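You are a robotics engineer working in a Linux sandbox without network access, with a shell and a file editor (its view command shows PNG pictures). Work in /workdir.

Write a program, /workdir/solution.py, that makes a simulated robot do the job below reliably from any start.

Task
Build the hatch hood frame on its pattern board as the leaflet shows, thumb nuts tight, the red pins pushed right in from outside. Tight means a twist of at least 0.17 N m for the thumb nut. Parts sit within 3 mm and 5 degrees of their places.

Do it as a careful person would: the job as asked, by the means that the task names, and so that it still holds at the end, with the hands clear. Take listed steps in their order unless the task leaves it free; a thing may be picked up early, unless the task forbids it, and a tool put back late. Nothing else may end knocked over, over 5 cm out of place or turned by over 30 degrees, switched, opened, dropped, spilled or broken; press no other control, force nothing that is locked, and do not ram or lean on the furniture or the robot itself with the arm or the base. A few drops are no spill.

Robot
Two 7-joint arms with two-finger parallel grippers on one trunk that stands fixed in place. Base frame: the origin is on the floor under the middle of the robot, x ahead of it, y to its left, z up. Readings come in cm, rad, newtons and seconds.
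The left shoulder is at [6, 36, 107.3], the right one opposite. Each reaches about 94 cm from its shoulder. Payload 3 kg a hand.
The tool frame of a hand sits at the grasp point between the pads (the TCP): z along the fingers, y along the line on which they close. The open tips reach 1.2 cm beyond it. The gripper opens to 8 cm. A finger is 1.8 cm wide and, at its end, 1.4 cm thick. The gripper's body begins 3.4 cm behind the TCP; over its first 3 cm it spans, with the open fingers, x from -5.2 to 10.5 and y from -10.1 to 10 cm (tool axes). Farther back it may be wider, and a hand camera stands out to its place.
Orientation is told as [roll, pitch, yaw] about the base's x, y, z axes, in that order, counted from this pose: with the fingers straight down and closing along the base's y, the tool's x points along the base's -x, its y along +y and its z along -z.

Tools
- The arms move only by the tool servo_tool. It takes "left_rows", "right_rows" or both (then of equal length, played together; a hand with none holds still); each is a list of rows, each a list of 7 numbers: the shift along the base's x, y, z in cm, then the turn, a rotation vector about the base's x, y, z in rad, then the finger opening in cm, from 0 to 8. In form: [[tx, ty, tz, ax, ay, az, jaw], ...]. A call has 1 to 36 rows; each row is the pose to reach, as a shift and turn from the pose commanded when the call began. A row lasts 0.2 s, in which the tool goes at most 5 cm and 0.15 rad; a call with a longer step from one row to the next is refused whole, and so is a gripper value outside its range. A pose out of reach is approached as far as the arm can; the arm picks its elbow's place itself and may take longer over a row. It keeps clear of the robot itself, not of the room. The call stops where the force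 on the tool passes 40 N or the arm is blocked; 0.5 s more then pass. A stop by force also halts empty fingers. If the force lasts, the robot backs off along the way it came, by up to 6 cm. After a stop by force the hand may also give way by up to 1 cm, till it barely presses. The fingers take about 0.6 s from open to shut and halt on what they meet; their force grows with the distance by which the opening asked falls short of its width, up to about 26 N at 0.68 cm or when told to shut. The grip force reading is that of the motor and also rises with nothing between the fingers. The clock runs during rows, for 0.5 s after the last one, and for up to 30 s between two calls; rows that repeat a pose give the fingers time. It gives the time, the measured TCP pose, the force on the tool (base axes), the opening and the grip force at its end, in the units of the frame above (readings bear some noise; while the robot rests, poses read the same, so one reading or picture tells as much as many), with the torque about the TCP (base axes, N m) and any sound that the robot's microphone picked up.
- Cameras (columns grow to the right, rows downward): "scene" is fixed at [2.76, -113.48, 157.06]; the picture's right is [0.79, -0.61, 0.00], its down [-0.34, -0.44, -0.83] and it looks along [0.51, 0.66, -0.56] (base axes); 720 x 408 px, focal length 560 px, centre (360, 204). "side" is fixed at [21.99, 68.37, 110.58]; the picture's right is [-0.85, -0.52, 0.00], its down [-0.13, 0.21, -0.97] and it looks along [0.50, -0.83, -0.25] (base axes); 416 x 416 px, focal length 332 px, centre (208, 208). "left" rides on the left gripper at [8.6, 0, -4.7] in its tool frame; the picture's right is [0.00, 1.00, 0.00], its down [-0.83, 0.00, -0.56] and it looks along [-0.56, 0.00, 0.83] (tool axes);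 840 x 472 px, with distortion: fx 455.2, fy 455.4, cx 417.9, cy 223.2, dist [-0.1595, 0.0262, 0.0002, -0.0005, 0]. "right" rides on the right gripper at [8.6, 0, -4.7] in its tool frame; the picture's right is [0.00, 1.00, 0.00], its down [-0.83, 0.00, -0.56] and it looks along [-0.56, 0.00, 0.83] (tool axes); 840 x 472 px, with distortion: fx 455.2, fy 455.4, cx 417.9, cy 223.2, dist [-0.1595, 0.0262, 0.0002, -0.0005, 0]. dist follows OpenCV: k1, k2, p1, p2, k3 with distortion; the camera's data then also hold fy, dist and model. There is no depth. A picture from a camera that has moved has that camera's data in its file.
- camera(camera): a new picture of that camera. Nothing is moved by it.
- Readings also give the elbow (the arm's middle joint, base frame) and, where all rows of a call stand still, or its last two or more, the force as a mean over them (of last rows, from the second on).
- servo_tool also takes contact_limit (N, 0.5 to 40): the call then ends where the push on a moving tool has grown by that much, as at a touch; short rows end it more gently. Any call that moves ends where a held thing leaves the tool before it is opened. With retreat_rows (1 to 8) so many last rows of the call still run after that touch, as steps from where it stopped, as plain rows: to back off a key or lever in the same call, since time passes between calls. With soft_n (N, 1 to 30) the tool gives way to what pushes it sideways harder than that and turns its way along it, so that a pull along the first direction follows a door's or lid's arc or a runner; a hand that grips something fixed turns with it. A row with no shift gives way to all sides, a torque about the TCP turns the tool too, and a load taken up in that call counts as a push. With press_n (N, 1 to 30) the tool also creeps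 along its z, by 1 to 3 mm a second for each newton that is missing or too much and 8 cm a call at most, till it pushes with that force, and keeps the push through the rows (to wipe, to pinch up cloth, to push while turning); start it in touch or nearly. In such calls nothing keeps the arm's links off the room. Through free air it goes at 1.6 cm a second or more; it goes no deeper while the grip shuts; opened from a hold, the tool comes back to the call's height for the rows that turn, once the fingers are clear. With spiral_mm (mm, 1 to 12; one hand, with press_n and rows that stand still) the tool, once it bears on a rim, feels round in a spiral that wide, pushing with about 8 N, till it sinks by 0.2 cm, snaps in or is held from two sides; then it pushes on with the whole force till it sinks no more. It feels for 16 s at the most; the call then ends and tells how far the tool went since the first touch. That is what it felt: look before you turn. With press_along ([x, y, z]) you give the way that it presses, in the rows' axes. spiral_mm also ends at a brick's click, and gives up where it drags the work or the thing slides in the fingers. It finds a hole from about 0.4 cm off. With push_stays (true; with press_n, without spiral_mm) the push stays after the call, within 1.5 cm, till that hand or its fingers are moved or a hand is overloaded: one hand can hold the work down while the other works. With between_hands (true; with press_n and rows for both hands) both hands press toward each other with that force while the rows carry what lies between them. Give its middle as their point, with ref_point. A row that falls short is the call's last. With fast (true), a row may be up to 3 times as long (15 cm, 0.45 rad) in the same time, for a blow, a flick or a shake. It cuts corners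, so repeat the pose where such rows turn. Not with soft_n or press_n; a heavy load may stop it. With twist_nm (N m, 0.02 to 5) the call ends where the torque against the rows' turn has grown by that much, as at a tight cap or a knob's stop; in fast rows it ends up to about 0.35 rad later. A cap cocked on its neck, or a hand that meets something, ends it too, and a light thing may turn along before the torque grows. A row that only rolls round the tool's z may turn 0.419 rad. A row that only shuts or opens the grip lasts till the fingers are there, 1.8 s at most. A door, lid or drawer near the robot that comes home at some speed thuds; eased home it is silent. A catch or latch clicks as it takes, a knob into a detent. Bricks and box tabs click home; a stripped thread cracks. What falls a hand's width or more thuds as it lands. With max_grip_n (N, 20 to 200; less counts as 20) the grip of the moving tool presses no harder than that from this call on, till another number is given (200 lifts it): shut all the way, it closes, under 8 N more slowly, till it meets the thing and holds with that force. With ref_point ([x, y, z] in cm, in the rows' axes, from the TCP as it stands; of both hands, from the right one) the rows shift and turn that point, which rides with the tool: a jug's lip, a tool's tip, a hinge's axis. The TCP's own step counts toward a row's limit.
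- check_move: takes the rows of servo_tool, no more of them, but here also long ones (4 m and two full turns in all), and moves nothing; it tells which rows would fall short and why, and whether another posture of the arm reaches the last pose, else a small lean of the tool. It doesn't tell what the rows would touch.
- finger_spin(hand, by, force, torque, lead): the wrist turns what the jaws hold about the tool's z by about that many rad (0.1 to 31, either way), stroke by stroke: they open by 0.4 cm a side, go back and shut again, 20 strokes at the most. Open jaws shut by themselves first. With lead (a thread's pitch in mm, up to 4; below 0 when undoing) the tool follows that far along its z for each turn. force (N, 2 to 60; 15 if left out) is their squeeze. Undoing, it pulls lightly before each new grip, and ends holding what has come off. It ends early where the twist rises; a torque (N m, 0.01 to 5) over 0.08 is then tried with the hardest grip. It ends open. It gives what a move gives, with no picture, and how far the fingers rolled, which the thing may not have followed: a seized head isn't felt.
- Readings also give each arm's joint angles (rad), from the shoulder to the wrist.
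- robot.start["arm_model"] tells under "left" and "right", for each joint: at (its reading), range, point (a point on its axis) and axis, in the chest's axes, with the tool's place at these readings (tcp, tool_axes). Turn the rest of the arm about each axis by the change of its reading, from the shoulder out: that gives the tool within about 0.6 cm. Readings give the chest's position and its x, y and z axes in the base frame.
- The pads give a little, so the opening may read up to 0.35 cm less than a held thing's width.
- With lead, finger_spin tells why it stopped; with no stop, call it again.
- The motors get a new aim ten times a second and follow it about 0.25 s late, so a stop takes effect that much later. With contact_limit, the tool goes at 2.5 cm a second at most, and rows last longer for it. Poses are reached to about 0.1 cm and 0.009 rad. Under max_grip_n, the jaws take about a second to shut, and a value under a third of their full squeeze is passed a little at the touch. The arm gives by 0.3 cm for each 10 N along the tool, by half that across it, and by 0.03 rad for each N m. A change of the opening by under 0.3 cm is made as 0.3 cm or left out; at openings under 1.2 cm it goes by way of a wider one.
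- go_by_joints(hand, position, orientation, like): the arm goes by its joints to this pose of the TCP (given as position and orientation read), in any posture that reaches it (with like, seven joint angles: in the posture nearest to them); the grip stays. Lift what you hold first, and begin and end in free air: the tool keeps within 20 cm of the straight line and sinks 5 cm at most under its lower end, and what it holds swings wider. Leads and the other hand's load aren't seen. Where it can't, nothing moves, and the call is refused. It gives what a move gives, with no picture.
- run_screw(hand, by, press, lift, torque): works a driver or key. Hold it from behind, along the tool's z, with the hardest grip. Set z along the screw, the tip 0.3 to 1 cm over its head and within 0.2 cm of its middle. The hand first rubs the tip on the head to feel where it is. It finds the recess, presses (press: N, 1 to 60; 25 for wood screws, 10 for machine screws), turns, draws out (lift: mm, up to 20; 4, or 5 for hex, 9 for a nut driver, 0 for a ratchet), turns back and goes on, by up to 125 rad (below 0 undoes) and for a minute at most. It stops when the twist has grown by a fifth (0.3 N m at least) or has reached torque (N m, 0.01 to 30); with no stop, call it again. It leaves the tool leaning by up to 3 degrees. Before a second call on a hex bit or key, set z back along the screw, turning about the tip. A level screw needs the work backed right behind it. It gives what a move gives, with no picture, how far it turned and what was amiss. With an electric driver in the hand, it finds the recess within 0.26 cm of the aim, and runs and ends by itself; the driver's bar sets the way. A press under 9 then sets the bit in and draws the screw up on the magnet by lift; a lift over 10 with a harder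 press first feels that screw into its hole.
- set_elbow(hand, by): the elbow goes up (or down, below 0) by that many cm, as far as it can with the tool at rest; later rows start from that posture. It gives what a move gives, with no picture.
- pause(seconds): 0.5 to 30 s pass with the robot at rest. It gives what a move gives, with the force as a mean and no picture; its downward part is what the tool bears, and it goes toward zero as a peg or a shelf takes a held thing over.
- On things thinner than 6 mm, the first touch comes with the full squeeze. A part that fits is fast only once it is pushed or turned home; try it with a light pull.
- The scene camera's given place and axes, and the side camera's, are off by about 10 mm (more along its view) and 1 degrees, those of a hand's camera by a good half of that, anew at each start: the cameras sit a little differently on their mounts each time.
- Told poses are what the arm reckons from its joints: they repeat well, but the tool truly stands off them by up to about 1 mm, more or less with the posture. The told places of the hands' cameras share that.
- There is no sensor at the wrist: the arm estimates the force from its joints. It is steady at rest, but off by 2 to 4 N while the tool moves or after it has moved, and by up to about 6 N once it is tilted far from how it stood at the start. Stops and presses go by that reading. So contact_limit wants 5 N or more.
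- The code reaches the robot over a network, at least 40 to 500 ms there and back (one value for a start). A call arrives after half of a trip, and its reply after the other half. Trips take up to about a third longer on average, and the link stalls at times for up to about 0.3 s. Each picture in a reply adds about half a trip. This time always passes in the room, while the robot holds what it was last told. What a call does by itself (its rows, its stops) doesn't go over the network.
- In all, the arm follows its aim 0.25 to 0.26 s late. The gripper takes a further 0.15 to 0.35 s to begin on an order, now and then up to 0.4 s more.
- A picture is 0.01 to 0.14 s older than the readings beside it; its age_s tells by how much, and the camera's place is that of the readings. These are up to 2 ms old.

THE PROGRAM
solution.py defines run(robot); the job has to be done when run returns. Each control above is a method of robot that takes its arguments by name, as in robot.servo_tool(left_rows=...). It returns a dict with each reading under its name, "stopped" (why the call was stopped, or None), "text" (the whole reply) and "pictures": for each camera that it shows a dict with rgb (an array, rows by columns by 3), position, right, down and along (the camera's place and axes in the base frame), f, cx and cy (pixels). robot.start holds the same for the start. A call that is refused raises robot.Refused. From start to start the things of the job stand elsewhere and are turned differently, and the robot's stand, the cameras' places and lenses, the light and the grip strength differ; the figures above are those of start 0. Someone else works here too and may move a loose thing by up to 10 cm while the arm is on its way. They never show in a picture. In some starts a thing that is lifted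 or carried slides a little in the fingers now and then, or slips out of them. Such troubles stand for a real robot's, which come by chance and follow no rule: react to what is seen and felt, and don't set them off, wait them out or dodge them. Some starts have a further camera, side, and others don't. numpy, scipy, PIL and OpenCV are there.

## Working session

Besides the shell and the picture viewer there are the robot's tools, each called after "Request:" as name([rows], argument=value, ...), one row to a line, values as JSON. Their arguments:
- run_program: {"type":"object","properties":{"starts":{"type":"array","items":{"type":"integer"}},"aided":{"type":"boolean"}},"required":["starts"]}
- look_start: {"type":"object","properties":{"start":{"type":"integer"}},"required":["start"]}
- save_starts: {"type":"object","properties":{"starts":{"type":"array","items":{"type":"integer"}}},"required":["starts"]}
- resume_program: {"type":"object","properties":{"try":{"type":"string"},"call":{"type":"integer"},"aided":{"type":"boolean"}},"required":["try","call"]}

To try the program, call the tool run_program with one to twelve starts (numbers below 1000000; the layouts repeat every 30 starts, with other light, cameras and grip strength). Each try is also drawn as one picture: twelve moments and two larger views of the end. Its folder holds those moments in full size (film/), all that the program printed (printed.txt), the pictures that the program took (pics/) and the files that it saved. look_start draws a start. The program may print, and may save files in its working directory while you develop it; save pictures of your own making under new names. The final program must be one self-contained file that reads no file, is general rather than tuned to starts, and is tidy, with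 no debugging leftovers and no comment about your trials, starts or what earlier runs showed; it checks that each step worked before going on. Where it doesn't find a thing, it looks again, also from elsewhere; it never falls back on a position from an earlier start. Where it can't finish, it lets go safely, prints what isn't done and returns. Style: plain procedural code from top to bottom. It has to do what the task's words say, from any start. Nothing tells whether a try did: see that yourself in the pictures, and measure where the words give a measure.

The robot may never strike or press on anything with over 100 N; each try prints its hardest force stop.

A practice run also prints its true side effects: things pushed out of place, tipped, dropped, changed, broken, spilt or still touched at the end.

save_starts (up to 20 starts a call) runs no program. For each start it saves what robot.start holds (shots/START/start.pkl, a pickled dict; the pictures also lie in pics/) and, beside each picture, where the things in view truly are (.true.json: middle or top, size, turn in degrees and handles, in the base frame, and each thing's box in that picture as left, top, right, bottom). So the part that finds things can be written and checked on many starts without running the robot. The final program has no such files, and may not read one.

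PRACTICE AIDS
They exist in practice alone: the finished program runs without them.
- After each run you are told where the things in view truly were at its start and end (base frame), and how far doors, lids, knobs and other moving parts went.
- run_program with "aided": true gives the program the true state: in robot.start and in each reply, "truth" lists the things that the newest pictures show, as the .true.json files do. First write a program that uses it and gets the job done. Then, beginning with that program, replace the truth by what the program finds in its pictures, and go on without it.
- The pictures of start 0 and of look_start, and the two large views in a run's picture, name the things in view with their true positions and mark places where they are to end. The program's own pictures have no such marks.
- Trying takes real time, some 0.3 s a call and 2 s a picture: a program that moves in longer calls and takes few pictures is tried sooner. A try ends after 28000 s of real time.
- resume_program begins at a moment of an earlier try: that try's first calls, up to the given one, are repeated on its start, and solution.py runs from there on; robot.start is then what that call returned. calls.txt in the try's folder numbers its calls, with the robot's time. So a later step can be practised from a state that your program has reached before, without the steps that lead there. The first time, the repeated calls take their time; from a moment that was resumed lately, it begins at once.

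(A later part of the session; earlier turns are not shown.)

```bash
cd /workdir && ls && wc -l src/* && cat build.py && cat src/1_shapes.py src/2_vision.py
```

```text
ba0.py
build.py
calls.py
devkit.py
devlib.py
ed.py
exp
fit0.py
lib.py
mont.py
pics
runs
shots
show.py
simworld.py
solution.py
src
start0
t1.py
t10.py
t11.py
t12.py
t13.py
t14.py
t15.py
t16.py
t17.py
t18.py
t19.py
t2.py
t20.py
t21.py
t22.py
t23.py
t24.py
t25.py
t26.py
t27.py
t28.py
t29.py
t3.py
t30.py
t31.py
t32.py
t33.py
t34.py
t35.py
t36.py
t37.py
t38.py
t39.py
t4.py
t40.py
t41.py
t42.py
t43.py
t44.py
t5.py
t6.py
t7.py
t8.py
t9.py
tmp
truth.py
tune.py
vis0.py
   292 src/1_shapes.py
   285 src/2_vision.py
   105 src/3_arms.py
   191 src/4_moves.py
   240 src/5_looking.py
   258 src/6_planning.py
   204 src/7_survey.py
   312 src/8_handling.py
   195 src/9_job.py
  2082 total
import sys,glob,base64,re,pickle
src=''.join(open(f).read() for f in sorted(glob.glob('/workdir/src/[0-9]*.py')))
args=sys.argv[1:]
if args:
    state=[a for a in args if a.endswith('.pkl')]
    src=src.replace('def run(robot):','def real_run(robot):')+open('/workdir/devkit.py').read()+''.join(open(f).read() for f in args if f.endswith('.py'))
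    if state:
        src+='_STATE=%r\n'%base64.b64encode(open(state[0],'rb').read()); print('resume at call',pickle.load(open(state[0],'rb'))[3:])
else:
    src=re.sub(r'(?m)^ *(note|save_state|show_truth)\(.*\n','',src)
open('/workdir/solution.py','w').write(src)
compile(src,'solution.py','exec'); print(len(src.splitlines()),'lines')
"""Builds the hatch hood frame: pads, deck mounts, thumb nuts, bows, pins and battens.

Parts are found and measured by fitting their edges in the pictures of the hand cameras.
Lengths are in cm, angles in rad, and poses are 4 x 4 matrices in the base frame.
"""
import itertools

import cv2
import numpy as np
from numpy import pi
from numpy.linalg import inv, norm
from scipy.spatial import KDTree
from scipy.spatial.transform import Rotation

X, Y, Z = np.eye(3)
HANDS = ("right", "left")
OTHER = {"right": "left", "left": "right"}


# ---------------------------------------------------------------- poses

def unit(v):
    return v / np.sqrt((v * v).sum(-1, keepdims=True) + 1e-18)


def cross(a, b):
    """As np.cross, but quicker."""
    a, b = np.asarray(a).T, np.asarray(b).T
    return np.array([a[1] * b[2] - a[2] * b[1], a[2] * b[0] - a[0] * b[2], a[0] * b[1] - a[1] * b[0]]).T


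def rigid(shift=(0, 0, 0), turn=(0, 0, 0)):
    pose = np.eye(4)
    pose[:3, :3] = cv2.Rodrigues(np.array(turn, float))[0]
    pose[:3, 3] = shift
    return pose


def flat(x, y, z, yaw=0.0):
    return rigid((x, y, z), (0, 0, yaw))


def frame(origin, z_axis, y_hint=None):
    """The pose at origin with this z axis and its y axis nearest to the hint."""
    z = unit(np.array(z_axis, float))
    if y_hint is None:
        y_hint = Y if abs(z[1]) < 0.9 else X
    x = unit(cross(y_hint, z))
    pose = np.eye(4)
    pose[:3] = np.array([x, cross(z, x), z, origin]).T
    return pose


def shifted(pose, shift):
    return rigid(shift) @ pose


def turned(pose, turn, about):
    return rigid(about) @ rigid(turn=turn) @ rigid(-np.asarray(about)) @ pose


def transform(pose, points):
    return np.asarray(points, float) @ pose[:3, :3].T + pose[:3, 3]


def turn_between(start, end):
    return Rotation.from_matrix(end[:3, :3] @ start[:3, :3].T).as_rotvec()


def between_poses(a, b, share):
    return shifted(turned(a, share * turn_between(a, b), a[:3, 3]), share * (b[:3, 3] - a[:3, 3]))


def distance(a, b):
    return norm(a[:3, 3] - b[:3, 3])


def tilt_of(pose):
    return np.arccos(np.clip(pose[2, 2], -1, 1))


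def yaw_of(pose):
    return np.arctan2(pose[1, 0], pose[0, 0])


def wrap(angle):
    return (angle + pi) % (2 * pi) - pi


# ---------------------------------------------------------------- shapes
# A shape holds edge samples (point, tangent, the normals of both faces, and a signed radius
# where the edge is the contour of a rod) and solids (pose, half sizes, round or not).

def shape(edges=(), solids=()):
    return {"edges": np.vstack([np.zeros((0, 13)), *edges]), "solids": list(solids)}


def join(*shapes):
    return shape([s["edges"] for s in shapes], [solid for s in shapes for solid in s["solids"]])


def placed(pose, body):
    edges = body["edges"].copy()
    edges[:, :12] = (edges[:, :12].reshape(-1, 3) @ pose[:3, :3].T).reshape(-1, 12)
    edges[:, :3] += pose[:3, 3]
    return shape([edges], [(pose @ at, half, is_round) for at, half, is_round in body["solids"]])


def segment(a, b, face, other_face, radius=0.0):
    a, b = np.array(a, float), np.array(b, float)
    length = norm(b - a)
    count = int(max(1, min(length / 0.14, 12), length / 0.4))
    points = a + np.outer((np.arange(count) + 0.5) / count, b - a)
    return np.c_[points, np.tile(np.r_[unit(b - a), face, other_face, radius], (count, 1))]


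def circle(centre, axis, radius, walled=False):
    at = frame(centre, axis)
    angles = np.linspace(0, 2 * pi, int(max(24, 30 * radius)), endpoint=False)
    radial = np.outer(np.cos(angles), at[:3, 0]) + np.outer(np.sin(angles), at[:3, 1])
    face = np.tile(at[:3, 2], (len(angles), 1))
    return np.c_[at[:3, 3] + radius * radial, cross(face, radial), face,
                 radial if walled else face, 0 * angles]


def prism_edges(corners, z0, z1):
    corners = np.array(corners, float)
    following = np.roll(corners, -1, axis=0)
    sides = unit(cross(np.c_[following - corners, np.zeros(len(corners))], Z))
    edges = []
    for k, (a, b) in enumerate(zip(corners, following)):
        edges += [segment([*a, z0], [*a, z1], sides[k - 1], sides[k]),
                  segment([*a, z1], [*b, z1], sides[k], Z),
                  segment([*a, z0], [*b, z0], sides[k], -Z)]
    return edges


def box_solid(xs, ys, zs):
    low, high = np.sort([xs, ys, zs], axis=1).T
    return rigid((low + high) / 2), (high - low) / 2, False


def rod_solid(a, b, radius):
    a, b = np.array(a, float), np.array(b, float)
    return frame((a + b) / 2, b - a), np.array([radius, radius, norm(b - a) / 2]), True


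def box(xs, ys, zs):
    (x0, x1), (y0, y1) = sorted(xs), sorted(ys)
    return shape(prism_edges([(x0, y0), (x1, y0), (x1, y1), (x0, y1)], *zs), [box_solid(xs, ys, zs)])


def rod(a, b, radius, caps=(False, True)):
    axis = np.subtract(b, a)
    edges = [segment(a, b, Z, Z, side * radius) for side in (1, -1)]
    edges += [circle(end, side * axis, radius, walled=True)
              for end, side, shown in zip((a, b), (-1, 1), caps) if shown]
    return shape(edges, [rod_solid(a, b, radius)])


def hole(centre, axis, radius):
    return shape([circle(centre, axis, radius)])


def surface_points(body, step=0.45):
    """Points all over the solids of a shape, to keep the arms away from."""
    clouds = []
    for at, half, is_round in body["solids"]:
        spacing = max(step, np.sort(half)[1] / 16)
        grid = np.stack(np.meshgrid(*[np.linspace(-1, 1, int(2 * h / spacing) + 2) for h in half]), -1)
        grid = grid[np.abs(grid).max(-1) == 1]
        if is_round:
            grid[:, :2] = unit(grid[:, :2]) * np.abs(grid[:, :2]).max(1, keepdims=True)
        clouds.append(transform(at, grid * half))
    return np.vstack(clouds)


# ---------------------------------------------------------------- the kit

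SIGNS = (1, -1)
CORNERS = list(itertools.product(SIGNS, SIGNS))
BOARD_THICKNESS, PAD_THICKNESS, PLATE_THICKNESS = 1.2, 1.2, 0.5
STUD_X, STUD_Y, STUD_HEIGHT = 5.8, 13.0, 3.0
FORK_OFFSET, FORK_HALF_WIDTH, FORK_SPACING, PIN_HEIGHT = 5.2, 0.94, 26.04, 2.2
BOW_HEIGHT, PEG_SPACING = 15.0, 5.5
NUT_HEIGHT, PIN_LENGTH, PIN_RADIUS = 2.0, 2.38, 0.74


def board_shape():
    pieces = [box((-13.5, 13.5), (-17, 17), (-BOARD_THICKNESS, 0))]
    for grow in (-0.06, 0.06):
        line = [(sx * 8.19 + (1.48 + grow) * np.cos(a), sy * 7.98 + (1.48 + grow) * np.sin(a), 0)
                for k, (sx, sy) in enumerate([(1, 1), (-1, 1), (-1, -1), (1, -1)])
                for a in np.linspace(k * pi / 2, (k + 1) * pi / 2, 5)]
        pieces.append(shape([segment(line[k - 1], line[k], Z, Z) for k in range(len(line))]))
    for sx, sy in CORNERS:
        x, y = sx * STUD_X, sy * STUD_Y
        pieces += [hole((sx * 12.2, sy * 9.0, 0.02), Z, 0.39), rod((x, y, 0), (x, y, STUD_HEIGHT), 0.26)]
    return join(*pieces)


def pad_shape():
    top = PAD_THICKNESS
    return join(box((-13.2, 13.2), (-1.8, 1.8), (0, top)),
                *[hole((s * STUD_X, 0, top), Z, 0.345) for s in SIGNS],
                *[rod((s * 8.3, 0, top), (s * 8.3, 0, 1.9), 0.25) for s in SIGNS])


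def mount_shape():
    """The origin lies under the stud hole, and x points to the fork."""
    top, fork = PLATE_THICKNESS, FORK_OFFSET
    pieces = [box((-1.4, 6.8), (-1.4, 1.4), (0, top))]
    pieces += [hole((x, 0, z), face, 0.345) for x in (0, 2.5) for z, face in ((top, Z), (0, -Z))]
    for s in SIGNS:
        pieces += [box((fork - 1.36, fork + 1.36), (s * 0.47, s * FORK_HALF_WIDTH), (top, 3.28)),
                   box((fork + s * 1.06, fork + s * 1.36), (-0.47, 0.47), (top, 1.6)),
                   hole((fork, s * FORK_HALF_WIDTH, PIN_HEIGHT), s * Y, 0.36),
                   hole((fork, s * 0.47, PIN_HEIGHT), -s * Y, 0.36)]
    return join(*pieces)


def nut_shape():
    knob, bore = rod((0, 0, 0.8), (0, 0, NUT_HEIGHT), 1.16, caps=(True, True)), NUT_HEIGHT - 0.1
    return join(shape([knob["edges"]], [rod_solid((0, 0, 0.8), (0, 0, bore), 1.16)]),
                rod((0, 0, 0), (0, 0, 0.8), 0.72, caps=(True, False)),
                hole((0, 0, NUT_HEIGHT), Z, 0.42), hole((0, 0, bore), Z, 0.32), hole((0, 0, 0), -Z, 0.34))


def bow_shape():
    """The origin lies midway between the feet, and y runs from foot to foot."""
    bend, top = 5.0, BOW_HEIGHT
    pieces = [rod((0, bend - STUD_Y, top), (0, STUD_Y - bend, top), 1.09, caps=(False, False))]
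    for s in SIGNS:
        y = s * STUD_Y
        arc = [(0, y - s * bend * (1 - np.cos(a)), top - bend * (1 - np.sin(a))) for a in np.linspace(0, pi / 2, 11)]
        line = [(0, y, 6.4)] + arc
        pieces += [rod(a, b, 1.09, caps=(False, False)) for a, b in zip(line, line[1:])]
        pieces += [rod((0, y, 3.85), (0, y, 6.35), 1.39), box((-1, 1), (y - 0.4, y + 0.4), (0, 3.2)),
                   hole((0, y + 0.4, 1.7), Y, 0.36), hole((0, y - 0.4, 1.7), -Y, 0.36)]
    pieces += [rod((0, k * PEG_SPACING, top + 1.1), (0, k * PEG_SPACING, top + 2.55), 0.27) for k in (-1, 0, 1)]
    return join(*pieces)


def pin_shape():
    """The origin lies on the face of the collar, and x points to the tip."""
    octagon = [(0.8 * np.cos(a), 0.8 * np.sin(a)) for a in np.arange(0.5, 8) * pi / 4]
    along_x = frame((0, 0, 0), X, Z)
    pieces = [rod((0, 0, 0), (PIN_LENGTH, 0, 0), 0.3, caps=(False, False)), hole((PIN_LENGTH + 0.05, 0, 0), X, 0.13),
              rod((-1.0, 0, 0), (-0.31, 0, 0), 0.545, caps=(False, False))]
    for back, front in ((-0.31, 0.0), (-2.55, -1.0)):
        solid = rod_solid((0, 0, back), (0, 0, front), PIN_RADIUS - 0.02)
        pieces.append(placed(along_x, shape(prism_edges(octagon, back, front), [solid])))
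    return join(*pieces)


def batten_shape():
    return join(box((-12.8, 12.8), (-1, 1), (0, 1.05)), *[hole((s * 11, 0, 1.05), Z, 0.395) for s in SIGNS])


def rack_shape():
    pieces = [box((-15.0, 15.0), (-5.66, 5.66), (0, 0.8))]
    for sx, sy in CORNERS:
        xs, ys, zs = sx * np.array([11.9, 12.45, 13.55, 14.1]), sy * np.array([1.89, 2.45, 4.75, 5.31]), (0.8, 2.6)
        walls = [box_solid(*sides, zs) for k in (0, 2) for sides in ((xs[k:k + 2], ys[::3]), (xs[::3], ys[k:k + 2]))]
        pieces += [shape([box(xs[::3], ys[::3], zs)["edges"]], walls), hole((sx * 6.0, sy * 4.46, 0.82), Z, 0.39)]
    return join(*pieces)


def weight_shape():
    """The red weight, which is no part of the job."""
    return join(rod((0, 0, 0), (0, 0, 1.4), 3.7, caps=(True, True)), rod((0, 0, 1.4), (0, 0, 3.8), 1.1), rod((0, 0, 3.8), (0, 0, 5.4), 1.5))


def leaflet_shape():
    """The leaning leaflet, from its lower edge."""
    return placed(rigid(turn=0.53 * Y), box((0, 0.6), (-21.2, 21.2), (0, 31.5)))


SHAPES = {"board": board_shape(), "pad": pad_shape(), "mount": mount_shape(), "nut": nut_shape(),
          "bow": bow_shape(), "pin": pin_shape(), "batten": batten_shape(), "rack": rack_shape(), "weight": weight_shape(),
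          "leaflet": leaflet_shape(), "unseen": join(*[box((-20, 20), (s * 28, s * 55), (0, 19)) for s in SIGNS])}
CLOUDS = {kind: surface_points(body) for kind, body in SHAPES.items()}
MIDDLES = {kind: cloud.mean(0) for kind, cloud in CLOUDS.items()}
RADII = {kind: norm(cloud - MIDDLES[kind], axis=1).max() for kind, cloud in CLOUDS.items()}


def solids_of(kind, pose):
    return [(pose @ at, half, is_round) for at, half, is_round in SHAPES[kind]["solids"]]


def middle_of(kind, pose):
    return transform(pose, MIDDLES[kind])


# ---------------------------------------------------------------- edges in pictures
# A view holds a picture, its lens, the camera's pose ("eye"), the solids of the robot that may
# hide things ("arms"), and perhaps a mask of the pixels that are to be heeded ("open").

def make_view(picture):
    axes = Rotation.from_matrix(np.column_stack([picture[k] for k in ("right", "down", "along")]))
    told = rigid(picture["position"], axes.as_rotvec())
    return {"image": picture["rgb"], "told": told, "eye": told, "arms": [], "open": None,
            "focal": np.array([picture["f"], picture.get("fy", picture["f"])]),
            "centre": np.array([picture["cx"], picture["cy"]]),
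            "dist": np.array(picture.get("dist", np.zeros(5)), float)}


def smoothed(view):
    return cv2.GaussianBlur(view["image"].astype(np.float32), (0, 0), 0.7)


def project(view, points):
    """Pixels of points that are given in the camera's frame."""
    depth = np.maximum(points[..., 2], 0.5)
    x, y = np.clip(points[..., 0] / depth, -3, 3), np.clip(points[..., 1] / depth, -3, 3)
    k1, k2, p1, p2, k3 = view["dist"]
    r = x * x + y * y
    gain = 1 + r * (k1 + r * (k2 + r * k3))
    bent = np.stack([x * gain + 2 * p1 * x * y + p2 * (r + 2 * x * x),
                     y * gain + 2 * p2 * x * y + p1 * (r + 2 * y * y)], -1)
    return bent * view["focal"] + view["centre"]


def in_picture(view, points, border=4):
    pixels = project(view, points)
    size = np.array(view["image"].shape[1::-1])
    return (points[..., 2] > 1) & (pixels > border).all(-1) & (pixels < size - border).all(-1)


def sample(image, pixels):
    pixels = pixels.astype(np.float32)
    return cv2.remap(image, pixels[..., 0], pixels[..., 1], cv2.INTER_CUBIC, borderMode=cv2.BORDER_REPLICATE)


def heeded(view, pixels):
    return 1.0 if view["open"] is None else sample(view["open"], pixels)


def hidden(points, eye, solids, grow):
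    """Which points have one of the solids between them and the eye."""
    result = np.zeros(len(points), bool)
    if not solids or not len(points):
        return result
    sight = unit(points - eye)
    for at, half, is_round in solids:
        middle = at[:3, 3] - eye
        near = np.flatnonzero(~result & (middle @ middle - (sight @ middle) ** 2 < (norm(half) + 0.3) ** 2))
        if not len(near):
            continue
        start = (points[near] - at[:3, 3]) @ at[:3, :3]
        way = (eye - points[near]) @ at[:3, :3] + 1e-9
        limits = np.array([(s * (half + grow) - start) / way for s in SIGNS])
        enter, leave = limits.min(0).max(1), limits.max(0).min(1)
        if is_round:
            a, b = (way[:, :2] ** 2).sum(1), (start[:, :2] * way[:, :2]).sum(1)
            root = np.sqrt(np.maximum(b * b - a * ((start[:, :2] ** 2).sum(1) - (half[0] + grow) ** 2), 0))
            enter, leave = np.maximum(enter, (-b - root) / a), np.minimum(leave, (-b + root) / a)
        result[near] = np.maximum(enter, 0.03 / norm(way, axis=1) * (grow > 0)) < np.minimum(leave, 1)
    return result


def outline(body, eye):
    """Points and tangents of the edges that a shape shows to an eye in its own frame."""
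    edges = body["edges"]
    points, tangents, radius = edges[:, :3].copy(), edges[:, 3:6], edges[:, 12:]
    sight = eye - points
    facing = ((sight * edges[:, 6:9]).sum(1) > 0) | ((sight * edges[:, 9:12]).sum(1) > 0) | (radius[:, 0] != 0)
    across = sight - tangents * (sight * tangents).sum(1, keepdims=True)
    ratio = np.minimum(np.abs(radius) / np.maximum(norm(across, axis=1, keepdims=True), 1e-6), 1)
    points += np.abs(radius) * ratio * unit(across) + radius * np.sqrt(1 - ratio ** 2) * cross(tangents, unit(across))
    facing &= norm(across, axis=1) > 0.15 * norm(sight, axis=1)
    points, tangents = points[facing], tangents[facing]
    free = ~hidden(points, eye, body["solids"], -0.03)
    return points[free], tangents[free]


def visible_edges(view, body, pose, blockers):
    """The outline of a shape, in its own frame, without what the picture misses or other things hide."""
    to_camera = inv(view["eye"]) @ pose
    points, tangents = outline(body, inv(to_camera)[:3, 3])
    seen = transform(to_camera, points)
    keep = np.flatnonzero(in_picture(view, seen) & (heeded(view, project(view, seen)[None]) > 0.5) if len(seen) else [])
    world, eye = transform(pose, points[keep]), view["eye"][:3, 3]
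    keep = keep[~(hidden(world, eye, view["arms"], 0.08) | hidden(world, eye, blockers, -0.08))]
    keep = keep[np.linspace(0, len(keep) - 1, min(len(keep), 700)).astype(int)]
    return points[keep], tangents[keep]


def edge_candidates(view, points, tangents, reach):
    """Across each expected edge: the normal in the picture, and the offset and strength of the edges there."""
    pixels = project(view, points)
    along = unit(project(view, points + 0.01 * tangents) - pixels)
    normal = along[:, ::-1] * (-1, 1)
    steps = np.arange(-reach - 1, reach + 2.0)
    line = pixels[:, None] + steps[:, None] * normal[:, None]
    image = smoothed(view)
    gradients = (cv2.Scharr(image, -1, dx, 1 - dx, scale=1 / 96) for dx in (1, 0))
    gx, gy = (sum(sample(g, line + k * along[:, None]) for k in (-1.5, 0, 1.5)) for g in gradients)
    across, lengthwise = (((gx * d[:, :1, None] + gy * d[:, 1:, None]) ** 2).mean(2) for d in (normal, along))
    strength = np.maximum(across - 3 * lengthwise, 0) / (across + lengthwise + 9) * heeded(view, line)
    before, here, after = (np.log(across[:, k:k + len(steps) - 2] + 1e-3) for k in range(3))
    peak = (here >= before) & (here > after)
    offsets = steps[1:-1] + peak * 0.5 * (before - after) / np.minimum(before - 2 * here + after, -1e-6)
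    return normal, offsets, strength[:, 1:-1] * peak


def settle(x, jacobian, offsets, strength, widths):
    """Draws the parameters to the nearest edges, ever more narrowly. Returns them and each point's match."""
    rows = np.arange(len(offsets))
    for width in widths:
        misses = offsets - (jacobian @ x)[:, None]
        weights = strength / (1 + (misses / width) ** 2) ** 2
        best = weights.argmax(1)
        weighted = jacobian.T * weights[rows, best] / (2.0 + width ** 2)
        x = np.linalg.solve(weighted @ jacobian + np.eye(len(x)), weighted @ offsets[rows, best])
    return x, (strength * np.exp(-0.5 * ((offsets - (jacobian @ x)[:, None]) / 1.1) ** 2)).max(1)


def promising_starts(jacobian, offsets, strength, reach):
    """Among random parameters, a few distinct ones that put the outline near many edges."""
    trials = np.random.default_rng(0).normal(size=(2500, jacobian.shape[1]))
    nearness = cv2.GaussianBlur(cv2.dilate(strength.astype(np.float32), np.ones((1, 1 + 2 * (reach // 12 + 1)))), (5, 1), 0)
    nearness = np.pad(nearness, ((0, 0), (1, 1)))
    rows = np.arange(0, len(offsets), 1 + len(offsets) // 500)
    shifts = trials @ jacobian[rows].T + offsets[rows, reach]
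    columns = np.clip(np.rint(shifts - 2 * offsets[rows, reach]).astype(int) + reach + 1, 0, 2 * reach + 2)
    starts = []
    for k in np.argsort(-nearness[rows, columns].sum(1))[:80]:
        if len(starts) < 8 and all(np.abs(shifts[k] - shifts[j]).mean() > 0.08 * reach for j in starts):
            starts.append(k)
    return list(trials[starts])


def fit(body, views, place, spread, blockers=()):
    """Finds the parameters that lay a shape's outline on the edges in the views.

    place(parameters) gives the shape's pose as each view has it; the parameters are expected
    within about spread of zero. Also returns the share of the outline that met an edge, and
    the number of outline points in sight.
    """
    spread = np.array(spread, float)
    x, match = np.zeros(len(spread)), np.zeros(0)
    for stage in range(3):
        def to_cameras(at):
            return [inv(view["eye"]) @ pose for view, pose in zip(views, place(at * spread))]

        poses, nudged = to_cameras(x), [to_cameras(x + 0.01 * e) for e in np.eye(len(x))]
        seen = []
        for k, view in enumerate(views):
            points, tangents = visible_edges(view, body, view["eye"] @ poses[k], blockers)
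            if len(points) >= 5:
                here = transform(poses[k], points)
                flow = [project(view, transform(other[k], points)) - project(view, here) for other in nudged]
                seen.append((view, here, tangents @ poses[k][:3, :3].T, np.stack(flow, -1) / 0.01))
        if not seen:
            return x * spread, 0.0, 0
        typical = np.median(np.concatenate([norm(flow, axis=(1, 2)) for *_, flow in seen]))
        reach = int(np.clip(2.2 * typical, 5, (60, 9, 5)[stage]))
        found = [edge_candidates(view, points, tangents, reach) for view, points, tangents, _ in seen]
        jacobian = np.vstack([np.einsum("ni,nik->nk", f[0], s[3]) for f, s in zip(found, seen)])
        offsets, strength = (np.vstack([f[k] for f in found]) for k in (1, 2))
        offsets += (jacobian @ x)[:, None]
        fine = [2.0, 1.5, 1.2, 1.0, 1.0]
        results = [settle(x, jacobian, offsets, strength, fine)]
        if stage < 2:
            results.append(settle(x, jacobian, offsets, strength, [*np.geomspace(reach, 2.5, 7), *fine]))
        if stage == 0 and reach > 5:
            results += [settle(start, jacobian, offsets, strength, [2 + reach / 10, 2.5, *fine])
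                        for start in promising_starts(jacobian, offsets, strength, reach)]
        x, match = max(results, key=lambda r: r[1].sum() - 0.3 * r[0] @ r[0])
    return x * spread, float(match.mean()), len(match)


def fit_pose(body, views, guess, spread, blockers=(), axes=np.eye(4)):
    """Refines a pose by shifts along, and turns about, axes that are given in the shape's own frame."""
    free = np.flatnonzero(spread)

    def pose_for(values):
        change = np.zeros(6)
        change[free] = values
        return guess @ axes @ rigid(change[:3], change[3:]) @ inv(axes)

    values, quality, count = fit(body, views, lambda v: [pose_for(v)] * len(views), np.array(spread)[free], blockers)
    return pose_for(values), quality, count


# ---------------------------------------------------------------- searching the bench

def edge_map(views, area, height, scale):
    """The edges that the views agree on at one height, seen from above, by their doubled angle."""
    xs, ys = (np.arange(low + 1.5 / scale, high, 4 / scale) for low, high in area)
    grid = np.stack(np.meshgrid(xs, ys, [height], indexing="ij"), -1)[:, :, 0]
    total = np.zeros((4 * len(xs), 4 * len(ys), 3), np.float32)
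    for view in views:
        points = transform(inv(view["eye"]), grid)
        usable = in_picture(view, points)
        usable[usable] = ~hidden(grid[usable], view["eye"][:3, 3], view["arms"], 0.3)
        j, i, columns, rows = cv2.boundingRect(usable.astype(np.uint8))
        if min(columns, rows) > 2:
            coarse = np.dstack([project(view, points), usable * np.minimum(1, (40 / norm(points, axis=2)) ** 3)])
            fine = cv2.resize(coarse[i:i + rows, j:j + columns].astype(np.float32), None, fx=4, fy=4)
            weight = cv2.erode(fine[..., 2], np.ones((5, 5)), borderValue=0) * heeded(view, fine[..., :2])
            image = sample(smoothed(view), fine[..., :2])
            gx, gy = (cv2.Scharr(image, -1, dx, 1 - dx, scale=1 / 32) for dx in (0, 1))
            xx, yy, xy = (cv2.transform(a * b, np.ones((1, 3)) / 3) for a, b in ((gx, gx), (gy, gy), (gx, gy)))
            scaled = weight / (xx + yy + 60)
            total[4 * i:4 * (i + rows), 4 * j:4 * (j + columns)] += np.dstack([(xx - yy) * scaled, 2 * xy * scaled, weight])
    return total[..., :2] / np.maximum(total[..., 2:], 0.5)


def search(body, views, area, base, yaws, count, scale=7):
    """The likeliest poses of a shape that rests at height base, with their scores."""
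    points, tangents = outline(body, 1000 * Z)
    levels = np.round(points[:, 2], 1)
    common = [z for z in np.unique(levels) if np.mean(levels == z) > 0.15]
    maps = {z: edge_map(views, area, base + z, scale) for z in common}
    half = int(norm(points[:, :2], axis=1).max() * scale) + 2
    best, which = -np.inf, 0
    for number, yaw in enumerate(yaws):
        score = 0
        for z in common:
            cells = np.rint(transform(flat(0, 0, 0, yaw), points[levels == z])[:, :2] * scale).astype(int) + half
            doubled = 2 * (np.arctan2(tangents[levels == z, 1], tangents[levels == z, 0]) + yaw + pi / 2)
            for k, wave in enumerate((np.cos, np.sin)):
                kernel = np.zeros((2 * half + 1, 2 * half + 1), np.float32)
                np.add.at(kernel, tuple(cells.T), wave(doubled))
                score = score + cv2.filter2D(maps[z][..., k], -1, kernel, borderType=cv2.BORDER_CONSTANT)
        score /= np.isin(levels, common).sum()
        best, which = np.maximum(best, score), np.where(score > best, number, which)
    found = []
    for _ in range(count):
        i, j = np.unravel_index(best.argmax(), best.shape)
        found.append((flat(area[0][0] + i / scale, area[1][0] + j / scale, base, yaws[which[i, j]]), float(best[i, j])))
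        cv2.circle(best, (int(j), int(i)), int(1.2 * scale), -1, -1)
    return found


def edge_volume(views, area, heights, scale):
    """For each of eight directions, from 0 to 4, how clear an edge the views show at or next to each height and place."""
    doubled = np.arange(8) * pi / 4
    layers = []
    for height in heights:
        strength = edge_map(views, area, height, scale) @ np.float32([np.cos(doubled), np.sin(doubled)])
        layers.append(cv2.dilate(np.clip(6 * strength, 0, 4).astype(np.uint8), np.ones((3, 3)))[::2, ::2])
    return np.ascontiguousarray(np.transpose(layers, (3, 0, 1, 2)))


def search_tilted(body, views, area, levels, tilts, yaws, scale):
    """For each tilt, the likeliest poses of a shape whose lowest point lies between two levels, with their scores."""
    cell, rise, cloud = 2 / scale, 2.8 / scale, surface_points(body)
    middle = cloud.mean(0)
    rim = int(norm(cloud - middle, axis=1).max() / cell) + 2
    tallest = max(np.ptp(cloud @ tilt[2, :3]) for tilt in tilts)
    volume = edge_volume(views, area, np.arange(levels[0], levels[1] + tallest + 3 * rise, rise), scale)
    size = (int((levels[1] - levels[0]) / rise) + 1, *volume.shape[2:])
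    volume = np.pad(volume, ((0, 0), (0, 0), (rim, rim), (rim, rim)))
    found = []
    for tilt in tilts:
        lying = shifted(tilt, -transform(tilt, middle) * (1, 1, 0) - transform(tilt, cloud)[:, 2].min() * Z)
        points, tangents = outline(body, 1000 * lying[2, :3])
        chosen = np.linspace(0, len(points) - 1, 60).astype(int)
        points, tangents = transform(lying, points[chosen]), tangents[chosen] @ lying[:3, :3].T
        for sector in np.array_split(yaws, 4):
            scores = np.zeros((len(sector), *size), np.uint8)
            for yaw, score in zip(sector, scores):
                cells = np.rint(transform(flat(0, 0, 0, yaw), points) / (cell, cell, rise)).astype(int) + (rim, rim, 0)
                directions = np.rint((np.arctan2(tangents[:, 1], tangents[:, 0]) + yaw + pi / 2) * 8 / pi).astype(int) % 8
                for direction, (i, j, k) in zip(directions.tolist(), cells.clip(0).tolist()):
                    score += volume[direction, k:k + size[0], i:i + size[1], j:j + size[2]]
            best = scores.max((0, 1))
            for _ in range(2):
                i, j = np.unravel_index(best.argmax(), best.shape)
                number, k = np.unravel_index(scores[..., i, j].argmax(), scores.shape[:2])
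                at = flat(area[0][0] + i * cell, area[1][0] + j * cell, levels[0] + k * rise, sector[number])
                found.append((int(best[i, j]), at @ lying))
                cv2.circle(best, (int(j), int(i)), int(2.5 / cell), 0, -1)
    return found
```

```bash
cd /workdir && cat src/3_arms.py src/4_moves.py
```

```text
# ---------------------------------------------------------------- the arms

MIRRORED = {"right": 1, "left": -1}
SHOULDERS = {"right": np.array([6.0, -36.0, 107.3]), "left": np.array([6.0, 36.0, 107.3])}
UPPER_ARM, FOREARM, FOREARM_KINK, WRIST_BACK, WRIST_OFFSET = 32.66, 39.28, 0.212, 20.7, 8.8
LONGEST_SPAN = 71.4
ROLL_MIDDLE, ROLL_RANGE = {"right": 0.785, "left": -0.785}, 2.86
FINGERS_DOWN = rigid(turn=pi * Y)
CAMERA = frame((8.6, 0, -4.75), (-0.5624, 0, 0.8269)) @ flat(0, 0, 0, pi / 2)
CAMERA_SOLIDS = [rod_solid((2.8, 0, -9.3), (8.6, 0, -6.9), 0.7), (CAMERA @ rigid(-1.05 * Z), np.array([1.5, 1.45, 1.15]), False)]
HAND_SOLIDS = {hand: [box_solid((-2.2, 2.2), (-10.1, 10.1), (-6.5, -3.4)), box_solid((-3.2, 3.2), (-10.2, 10.2), (-10.8, -6.5)),
                      box_solid((-5.2, -2.2), (-1.7, 1.7), (-8.1, -4.5)), box_solid((-1, 1), (0, 13 * side), (-11.3, -9.5)),
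                      box_solid((-2.5, 2.5), (0, -8.8 * side), (-15.5, -10.8)), rod_solid((0, 0, -10.8), (0, 0, -16), 4.5)]
               for hand, side in MIRRORED.items()}


def hand_pose(position, yaw=0.0, lean=(0, 0, 0)):
    """A hand that points down with this yaw, and is then leaned by a turn about a level axis."""
    return rigid(position, lean) @ flat(0, 0, 0, yaw) @ FINGERS_DOWN


def posture(hand, pose):
    """How the arm stands with its forearm untwisted: elbow, wrist frame, span of the arm, roll of the hand, bend of the wrist."""
    shoulder, fingers = SHOULDERS[hand], pose[:3, 2]
    to_flange = pose[:3, 3] - WRIST_BACK * fingers - shoulder
    out = unit(to_flange - fingers * (to_flange @ fingers))
    wrist = shoulder + to_flange - WRIST_OFFSET * out
    span, line = norm(wrist - shoulder), unit(wrist - shoulder)
    along = max(-UPPER_ARM, min((span ** 2 + UPPER_ARM ** 2 - FOREARM ** 2) / (2 * span), UPPER_ARM))
    elbow = shoulder + along * line - np.sqrt(UPPER_ARM ** 2 - along ** 2) * unit(fingers - line * (fingers @ line))
    roll = ROLL_MIDDLE[hand] + wrap(np.arctan2(-out @ pose[:3, 1], -out @ pose[:3, 0]) - ROLL_MIDDLE[hand])
    bend = np.arctan2((wrist - elbow) @ out, (wrist - elbow) @ fingers) - FOREARM_KINK
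    return elbow, frame(wrist, fingers, cross(out, fingers)), span, roll, bend


def reachable(hand, pose, spare=0.0):
    _, wrist, span, roll, bend = posture(hand, pose)
    return (26 < span < LONGEST_SPAN - spare and abs(roll - ROLL_MIDDLE[hand]) < ROLL_RANGE - 0.2 - 0.2 * spare
            and bend > -0.3 and abs(wrist[2, 1]) < 0.88 - 0.1 * spare and wrist[2, 0] > -0.9 and pose[2, 2] < -0.35)


def crampedness(hand, pose):
    """Grows to 1 as the upper arm comes upright, where its joints are apt to spin."""
    return np.clip((15 - norm((posture(hand, pose)[0] - SHOULDERS[hand])[:2])) / 6, 0, 1)


def grown(solids, by):
    return [(at, half + by, is_round) for at, half, is_round in solids]


def finger_solids(opening):
    return [box_solid((-width, width), (s * opening / 2, s * (opening / 2 + thickness)), zs) for s in SIGNS
            for width, thickness, zs in ((0.9, 1.4, (-0.5, 1.2)), (1.0, 2.0, (-1.8, -0.5)), (1.05, 2.6, (-3.4, -1.8)))]


def arm_solids(hand, pose):
    """The solids from the gripper's body up to the elbow."""
    elbow, wrist, *_ = posture(hand, pose)
    centre, side, back = wrist[:3, 3], MIRRORED[hand] * wrist[:3, 1], unit(elbow - wrist[:3, 3])
    housing = box_solid((-13.2, 0), (-4.6, 4.6), (-8.2, 5.1))
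    return [(pose @ at, half, is_round) for at, half, is_round in HAND_SOLIDS[hand] + CAMERA_SOLIDS] + [
        (wrist @ housing[0], *housing[1:]), rod_solid(centre - 5.6 * side, centre + 12.5 * side, 5.4),
        rod_solid(centre + 8.5 * side, centre + 5 * side + 20 * back, 4.2), rod_solid(centre + 14 * back, elbow, 6.5)]


def gap(solids, points, limit=3.0):
    """The least distance from the points to the solids, if under the limit; below zero for a point inside."""
    centres = np.array([at[:3, 3] for at, _, _ in solids])
    radii = np.array([norm(half) for _, half, _ in solids]) + limit
    if len(points):
        points = points[cv2.inRange(points[None], (centres - radii[:, None]).min(0), (centres + radii[:, None]).max(0))[0] > 0]
    near = (points ** 2).sum(1) - 2 * centres @ points.T < (radii ** 2 - (centres ** 2).sum(1))[:, None]
    for (at, half, is_round), mask in zip(solids, near):
        if mask.any():
            local = np.abs((points[mask] - at[:3, 3]) @ at[:3, :3])
            if is_round:
                local[:, 0], local[:, 1] = np.hypot(local[:, 0], local[:, 1]), -9
            beyond = local - half
            limit = min(limit, (norm(np.maximum(beyond, 0), axis=1) + np.minimum(beyond.max(1), 0)).min())
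    return limit


def lowest(solids):
    return min(at[2, 3] - (np.hypot(*at[2, :2]) * half[0] + abs(at[2, 2]) * half[2] if is_round else np.abs(at[2, :3]) @ half)
               for at, half, is_round in solids)


def yaw_and_lean(hand, pose):
    """The arguments of hand_pose for this pose, with the yaw counted within the range of the wrist."""
    axis = cross(-Z, pose[:3, 2])
    lean = unit(axis) * np.arctan2(norm(axis), -pose[2, 2])
    yaw = yaw_of(rigid(turn=-lean) @ pose @ FINGERS_DOWN)
    x, y, _ = pose[:3, 3] - SHOULDERS[hand]
    expected = np.arctan2(y, x) + posture(hand, pose)[3]
    return expected + wrap(yaw - expected), lean


def between(hand, start, end, step, turn):
    """Poses from start, which is left out, to end, at most step and turn apart."""
    (yaw0, lean0), (yaw1, lean1) = yaw_and_lean(hand, start), yaw_and_lean(hand, end)
    count = int(max(distance(start, end) / step, (abs(yaw1 - yaw0) + norm(lean1 - lean0)) / turn)) + 1
    return [hand_pose(start[:3, 3] + t * (end[:3, 3] - start[:3, 3]), yaw0 + t * (yaw1 - yaw0), lean0 + t * (lean1 - lean0))
            for t in np.arange(1, count + 1) / count]


# ---------------------------------------------------------------- moving

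rig = {}  # the robot, its latest readings, and for each hand its pose, its opening, its load and its camera's true place


class Trouble(Exception):
    """A step did not work."""


def reading(hand, name):
    return np.array(rig["readings"][f"{hand}_{name}"], float)


def read_pose(hand):
    turn = Rotation.from_euler("xyz", reading(hand, "orientation")).as_rotvec()
    return rigid(reading(hand, "position"), turn) @ FINGERS_DOWN


def tool(hand):
    return rig["pose"][hand]


def command(name, **arguments):
    try:
        reply = getattr(rig["robot"], name)(**arguments)
    except rig["robot"].Refused as refusal:
        raise Trouble(f"the robot refused a move ({refusal})") from refusal
    rig["readings"].update(reply)
    return reply


def catch_up(hand):
    """Takes the measured pose for the commanded one if they have drifted apart, as they do when the hand gives way at a stop."""
    if distance(read_pose(hand), tool(hand)) > 0.25:
        rig["pose"][hand] = read_pose(hand)


def play(hand, poses, **options):
    """Runs the hand through the poses, a row for each. Returns whether it was stopped.

    Rows count from the pose last commanded, which is the measured one only after a stop.
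    """
    for k in range(0, len(poses), 36):
        start, batch = tool(hand), poses[k:k + 36]
        rows = [[*(pose[:3, 3] - start[:3, 3]), *turn_between(start, pose), rig["opening"][hand]] for pose in batch]
        reply = command("servo_tool", **{f"{hand}_rows": np.round(rows, 4).tolist()}, **options)
        if reply["stopped"] or "out of reach" in reply["text"]:
            rig["pose"][hand] = read_pose(hand)
            return True
        rig["pose"][hand] = batch[-1]
    return False


def move(hand, *targets, step=3.0, turn=0.12, **options):
    """Straight moves from target to target."""
    poses = [tool(hand)]
    for target in targets:
        if not np.allclose(poses[-1], target):
            poses += between(hand, poses[-1], target, step, turn)
    return play(hand, poses[1:] + poses[-1:], **options)


def set_fingers(hand, opening, **options):
    rig["opening"][hand] = opening
    play(hand, [tool(hand)] * 3, **options)
    return float(reading(hand, "finger_gap"))


# ---------------------------------------------------------------- keeping clear

things = []  # what stands on the bench: kind, pose, and whether it has been built in
bench = {}  # the height of the top, and the board


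def robot_solids(hand, pose, opening):
    return [(pose @ at, half, is_round) for at, half, is_round in finger_solids(opening)] + arm_solids(hand, pose)


def clouds(left_out=None):
    """Points on all things but one."""
    return np.vstack([transform(thing["pose"], CLOUDS[thing["kind"]]) for thing in things if thing is not left_out])


def obstacles(hand, left_out=None):
    """Points on the things, and well round the other arm, also where that will lower what it holds."""
    other = OTHER[hand]
    poses = [tool(other)] + [shifted(tool(other), -4 * Z)] * bool(rig["held"][other])
    arms = [surface_points(shape(solids=grown(robot_solids(other, pose, rig["opening"][other]), 4.0)), 2.5) for pose in poses]
    return np.vstack([clouds(left_out), *arms])


def room(hand, pose, opening, points, load=()):
    """The room that is left round the arm, beyond a margin that grows from the fingers to the elbow."""
    solids = robot_solids(hand, pose, opening)
    groups = [(solids[:6], 0.05), (solids[6:-4], 0.35), (solids[-4:], 1.3)]
    if load:
        groups.append(([(pose @ at, half, is_round) for at, half, is_round in load], 0.0))
    return min(min(gap(group, points), lowest(group) - bench["top"]) - margin for group, margin in groups)


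def within_reach(hand, pose):
    """The pose, drawn toward the shoulder as far as the arm needs."""
    inward = unit((SHOULDERS[hand] - pose[:3, 3]) * (1, 1, 0))
    return shifted(pose, inward * 1.2 * max(0.0, posture(hand, pose)[2] - LONGEST_SPAN + 0.5))


def route(hand, start, goal, opening, points, load=(), fussy=True, low=False):
    """The corners of a free way from start to goal, or None.

    If fussy, it is the best one for length and room. If low, it keeps near the bench, so that a dropped load won't roll far.
    """
    ends = [(pose, room(hand, pose, opening, points, load)) for pose in (start, goal)]
    known = {}

    def tightness(pose):
        key = pose.round(3).tobytes()
        if key not in known:
            left = room(hand, pose, opening, points, load) if reachable(hand, pose, -0.6) else -np.inf
            needed = min(0.3, *(min(there, 0.2) - 0.2 + 0.03 * distance(pose, end) for end, there in ends))
            height, safe_height = pose[2, 3] - bench["top"], min(8.0, *(0.5 * distance(pose, end) for end, _ in ends))
            cost = max(0.0, 1.2 - left) ** 2 + 0.02 * (2 * height if low else max(0.0, safe_height - height))
            known[key] = np.inf if left < needed else cost + 0.05 * crampedness(hand, pose)
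        return known[key]

    def cost_of(way, limit):
        cost = 0.04 * sum(map(distance, way, way[1:]))
        for a, b in zip(way, way[1:]):
            for pose in between(hand, a, b, 1.5, 0.12) if cost < limit and not np.allclose(a, b) else ():
                cost += tightness(pose) if cost < limit else 0
        return cost

    def at_height(pose, height):
        return within_reach(hand, shifted(pose, (height - pose[2, 3]) * Z))

    def exits(pose):
        sideways = [shifted(pose, 7 * side) for side in (-X, X, -Y, Y)]
        return [pose, *sorted(sideways, key=lambda out: cost_of([pose, out, at_height(out, out[2, 3] + 12)], np.inf))[:2]]

    ways, (bottom, top) = [[start, goal]], sorted((start[2, 3], goal[2, 3]))
    for first, last, lift in itertools.product(exits(start), exits(goal), (0, 1.5, 3, 5, 7.5, 11, 15, 19, 24)):
        if top + lift < bench["top"] + 42:
            ways.append([start, first, at_height(first, top + lift), at_height(last, top + lift), last, goal])
    line = between(hand, start, goal, 1.5, 0.12)
    for share, lift in itertools.product((0.2, 0.35, 0.5, 0.65, 0.8), (0, 1.3, 2.5) if low else ()):
        foot = at_height(line[int(share * len(line))], bottom + lift)
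        ways += [[start, at_height(start, bottom + lift), foot, *steep, goal] for steep in ([], [at_height(foot, top)])]
    least, best = np.inf, None
    for way in sorted(ways, key=lambda way: sum(map(distance, way, way[1:]))):
        cost = cost_of(way, least)
        if cost < least:
            least, best = cost - 0.2 if fussy else 0, way[1:]
    return best


def follow_route(hand, goal):
    catch_up(hand)
    held = rig["held"][hand]
    load = solids_of(held["kind"], held["in_hand"]) if held else ()
    opening = float(reading(hand, "finger_gap")) if held else rig["opening"][hand]
    corners = route(hand, tool(hand), goal, opening, obstacles(hand, held), load, low=bool(held) and held["kind"] == "nut")
    if corners is None:
        raise Trouble(f"there is no free way for the {hand} hand")
    if move(hand, *corners, step=2.0 if held else 3.5) or distance(read_pose(hand), goal) > 1:
        raise Trouble(f"the {hand} hand was stopped on its way")


def travel(hand, goal):
    """Takes the hand, with what it holds, to the goal by a free way.

    The clearances are reckoned with the elbow up and the upper arm not spun round, so both are put right if they have drifted.
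    """
    follow_route(hand, goal)
    if abs(reading(hand, "joint angles")[0]) > 1.7:
        follow_route(hand, hand_pose((48, 1.4 * SHOULDERS[hand][1], bench["top"] + 38)))
        command("go_by_joints", hand=hand, like=[0, 0, 0, 2, 0, 1.1, 0],
                **{name: reading(hand, name).tolist() for name in ("position", "orientation")})
        rig["pose"][hand] = read_pose(hand)
        follow_route(hand, goal)
    if norm(reading(hand, "elbow") - posture(hand, goal)[0]) > 7:
        command("set_elbow", hand=hand, by=30)


def parking_pose(hand):
    return hand_pose((60, 1.6 * SHOULDERS[hand][1], bench["top"] + 25))


def park(hand):
    if distance(tool(hand), parking_pose(hand)) > 1:
        travel(hand, parking_pose(hand))
```

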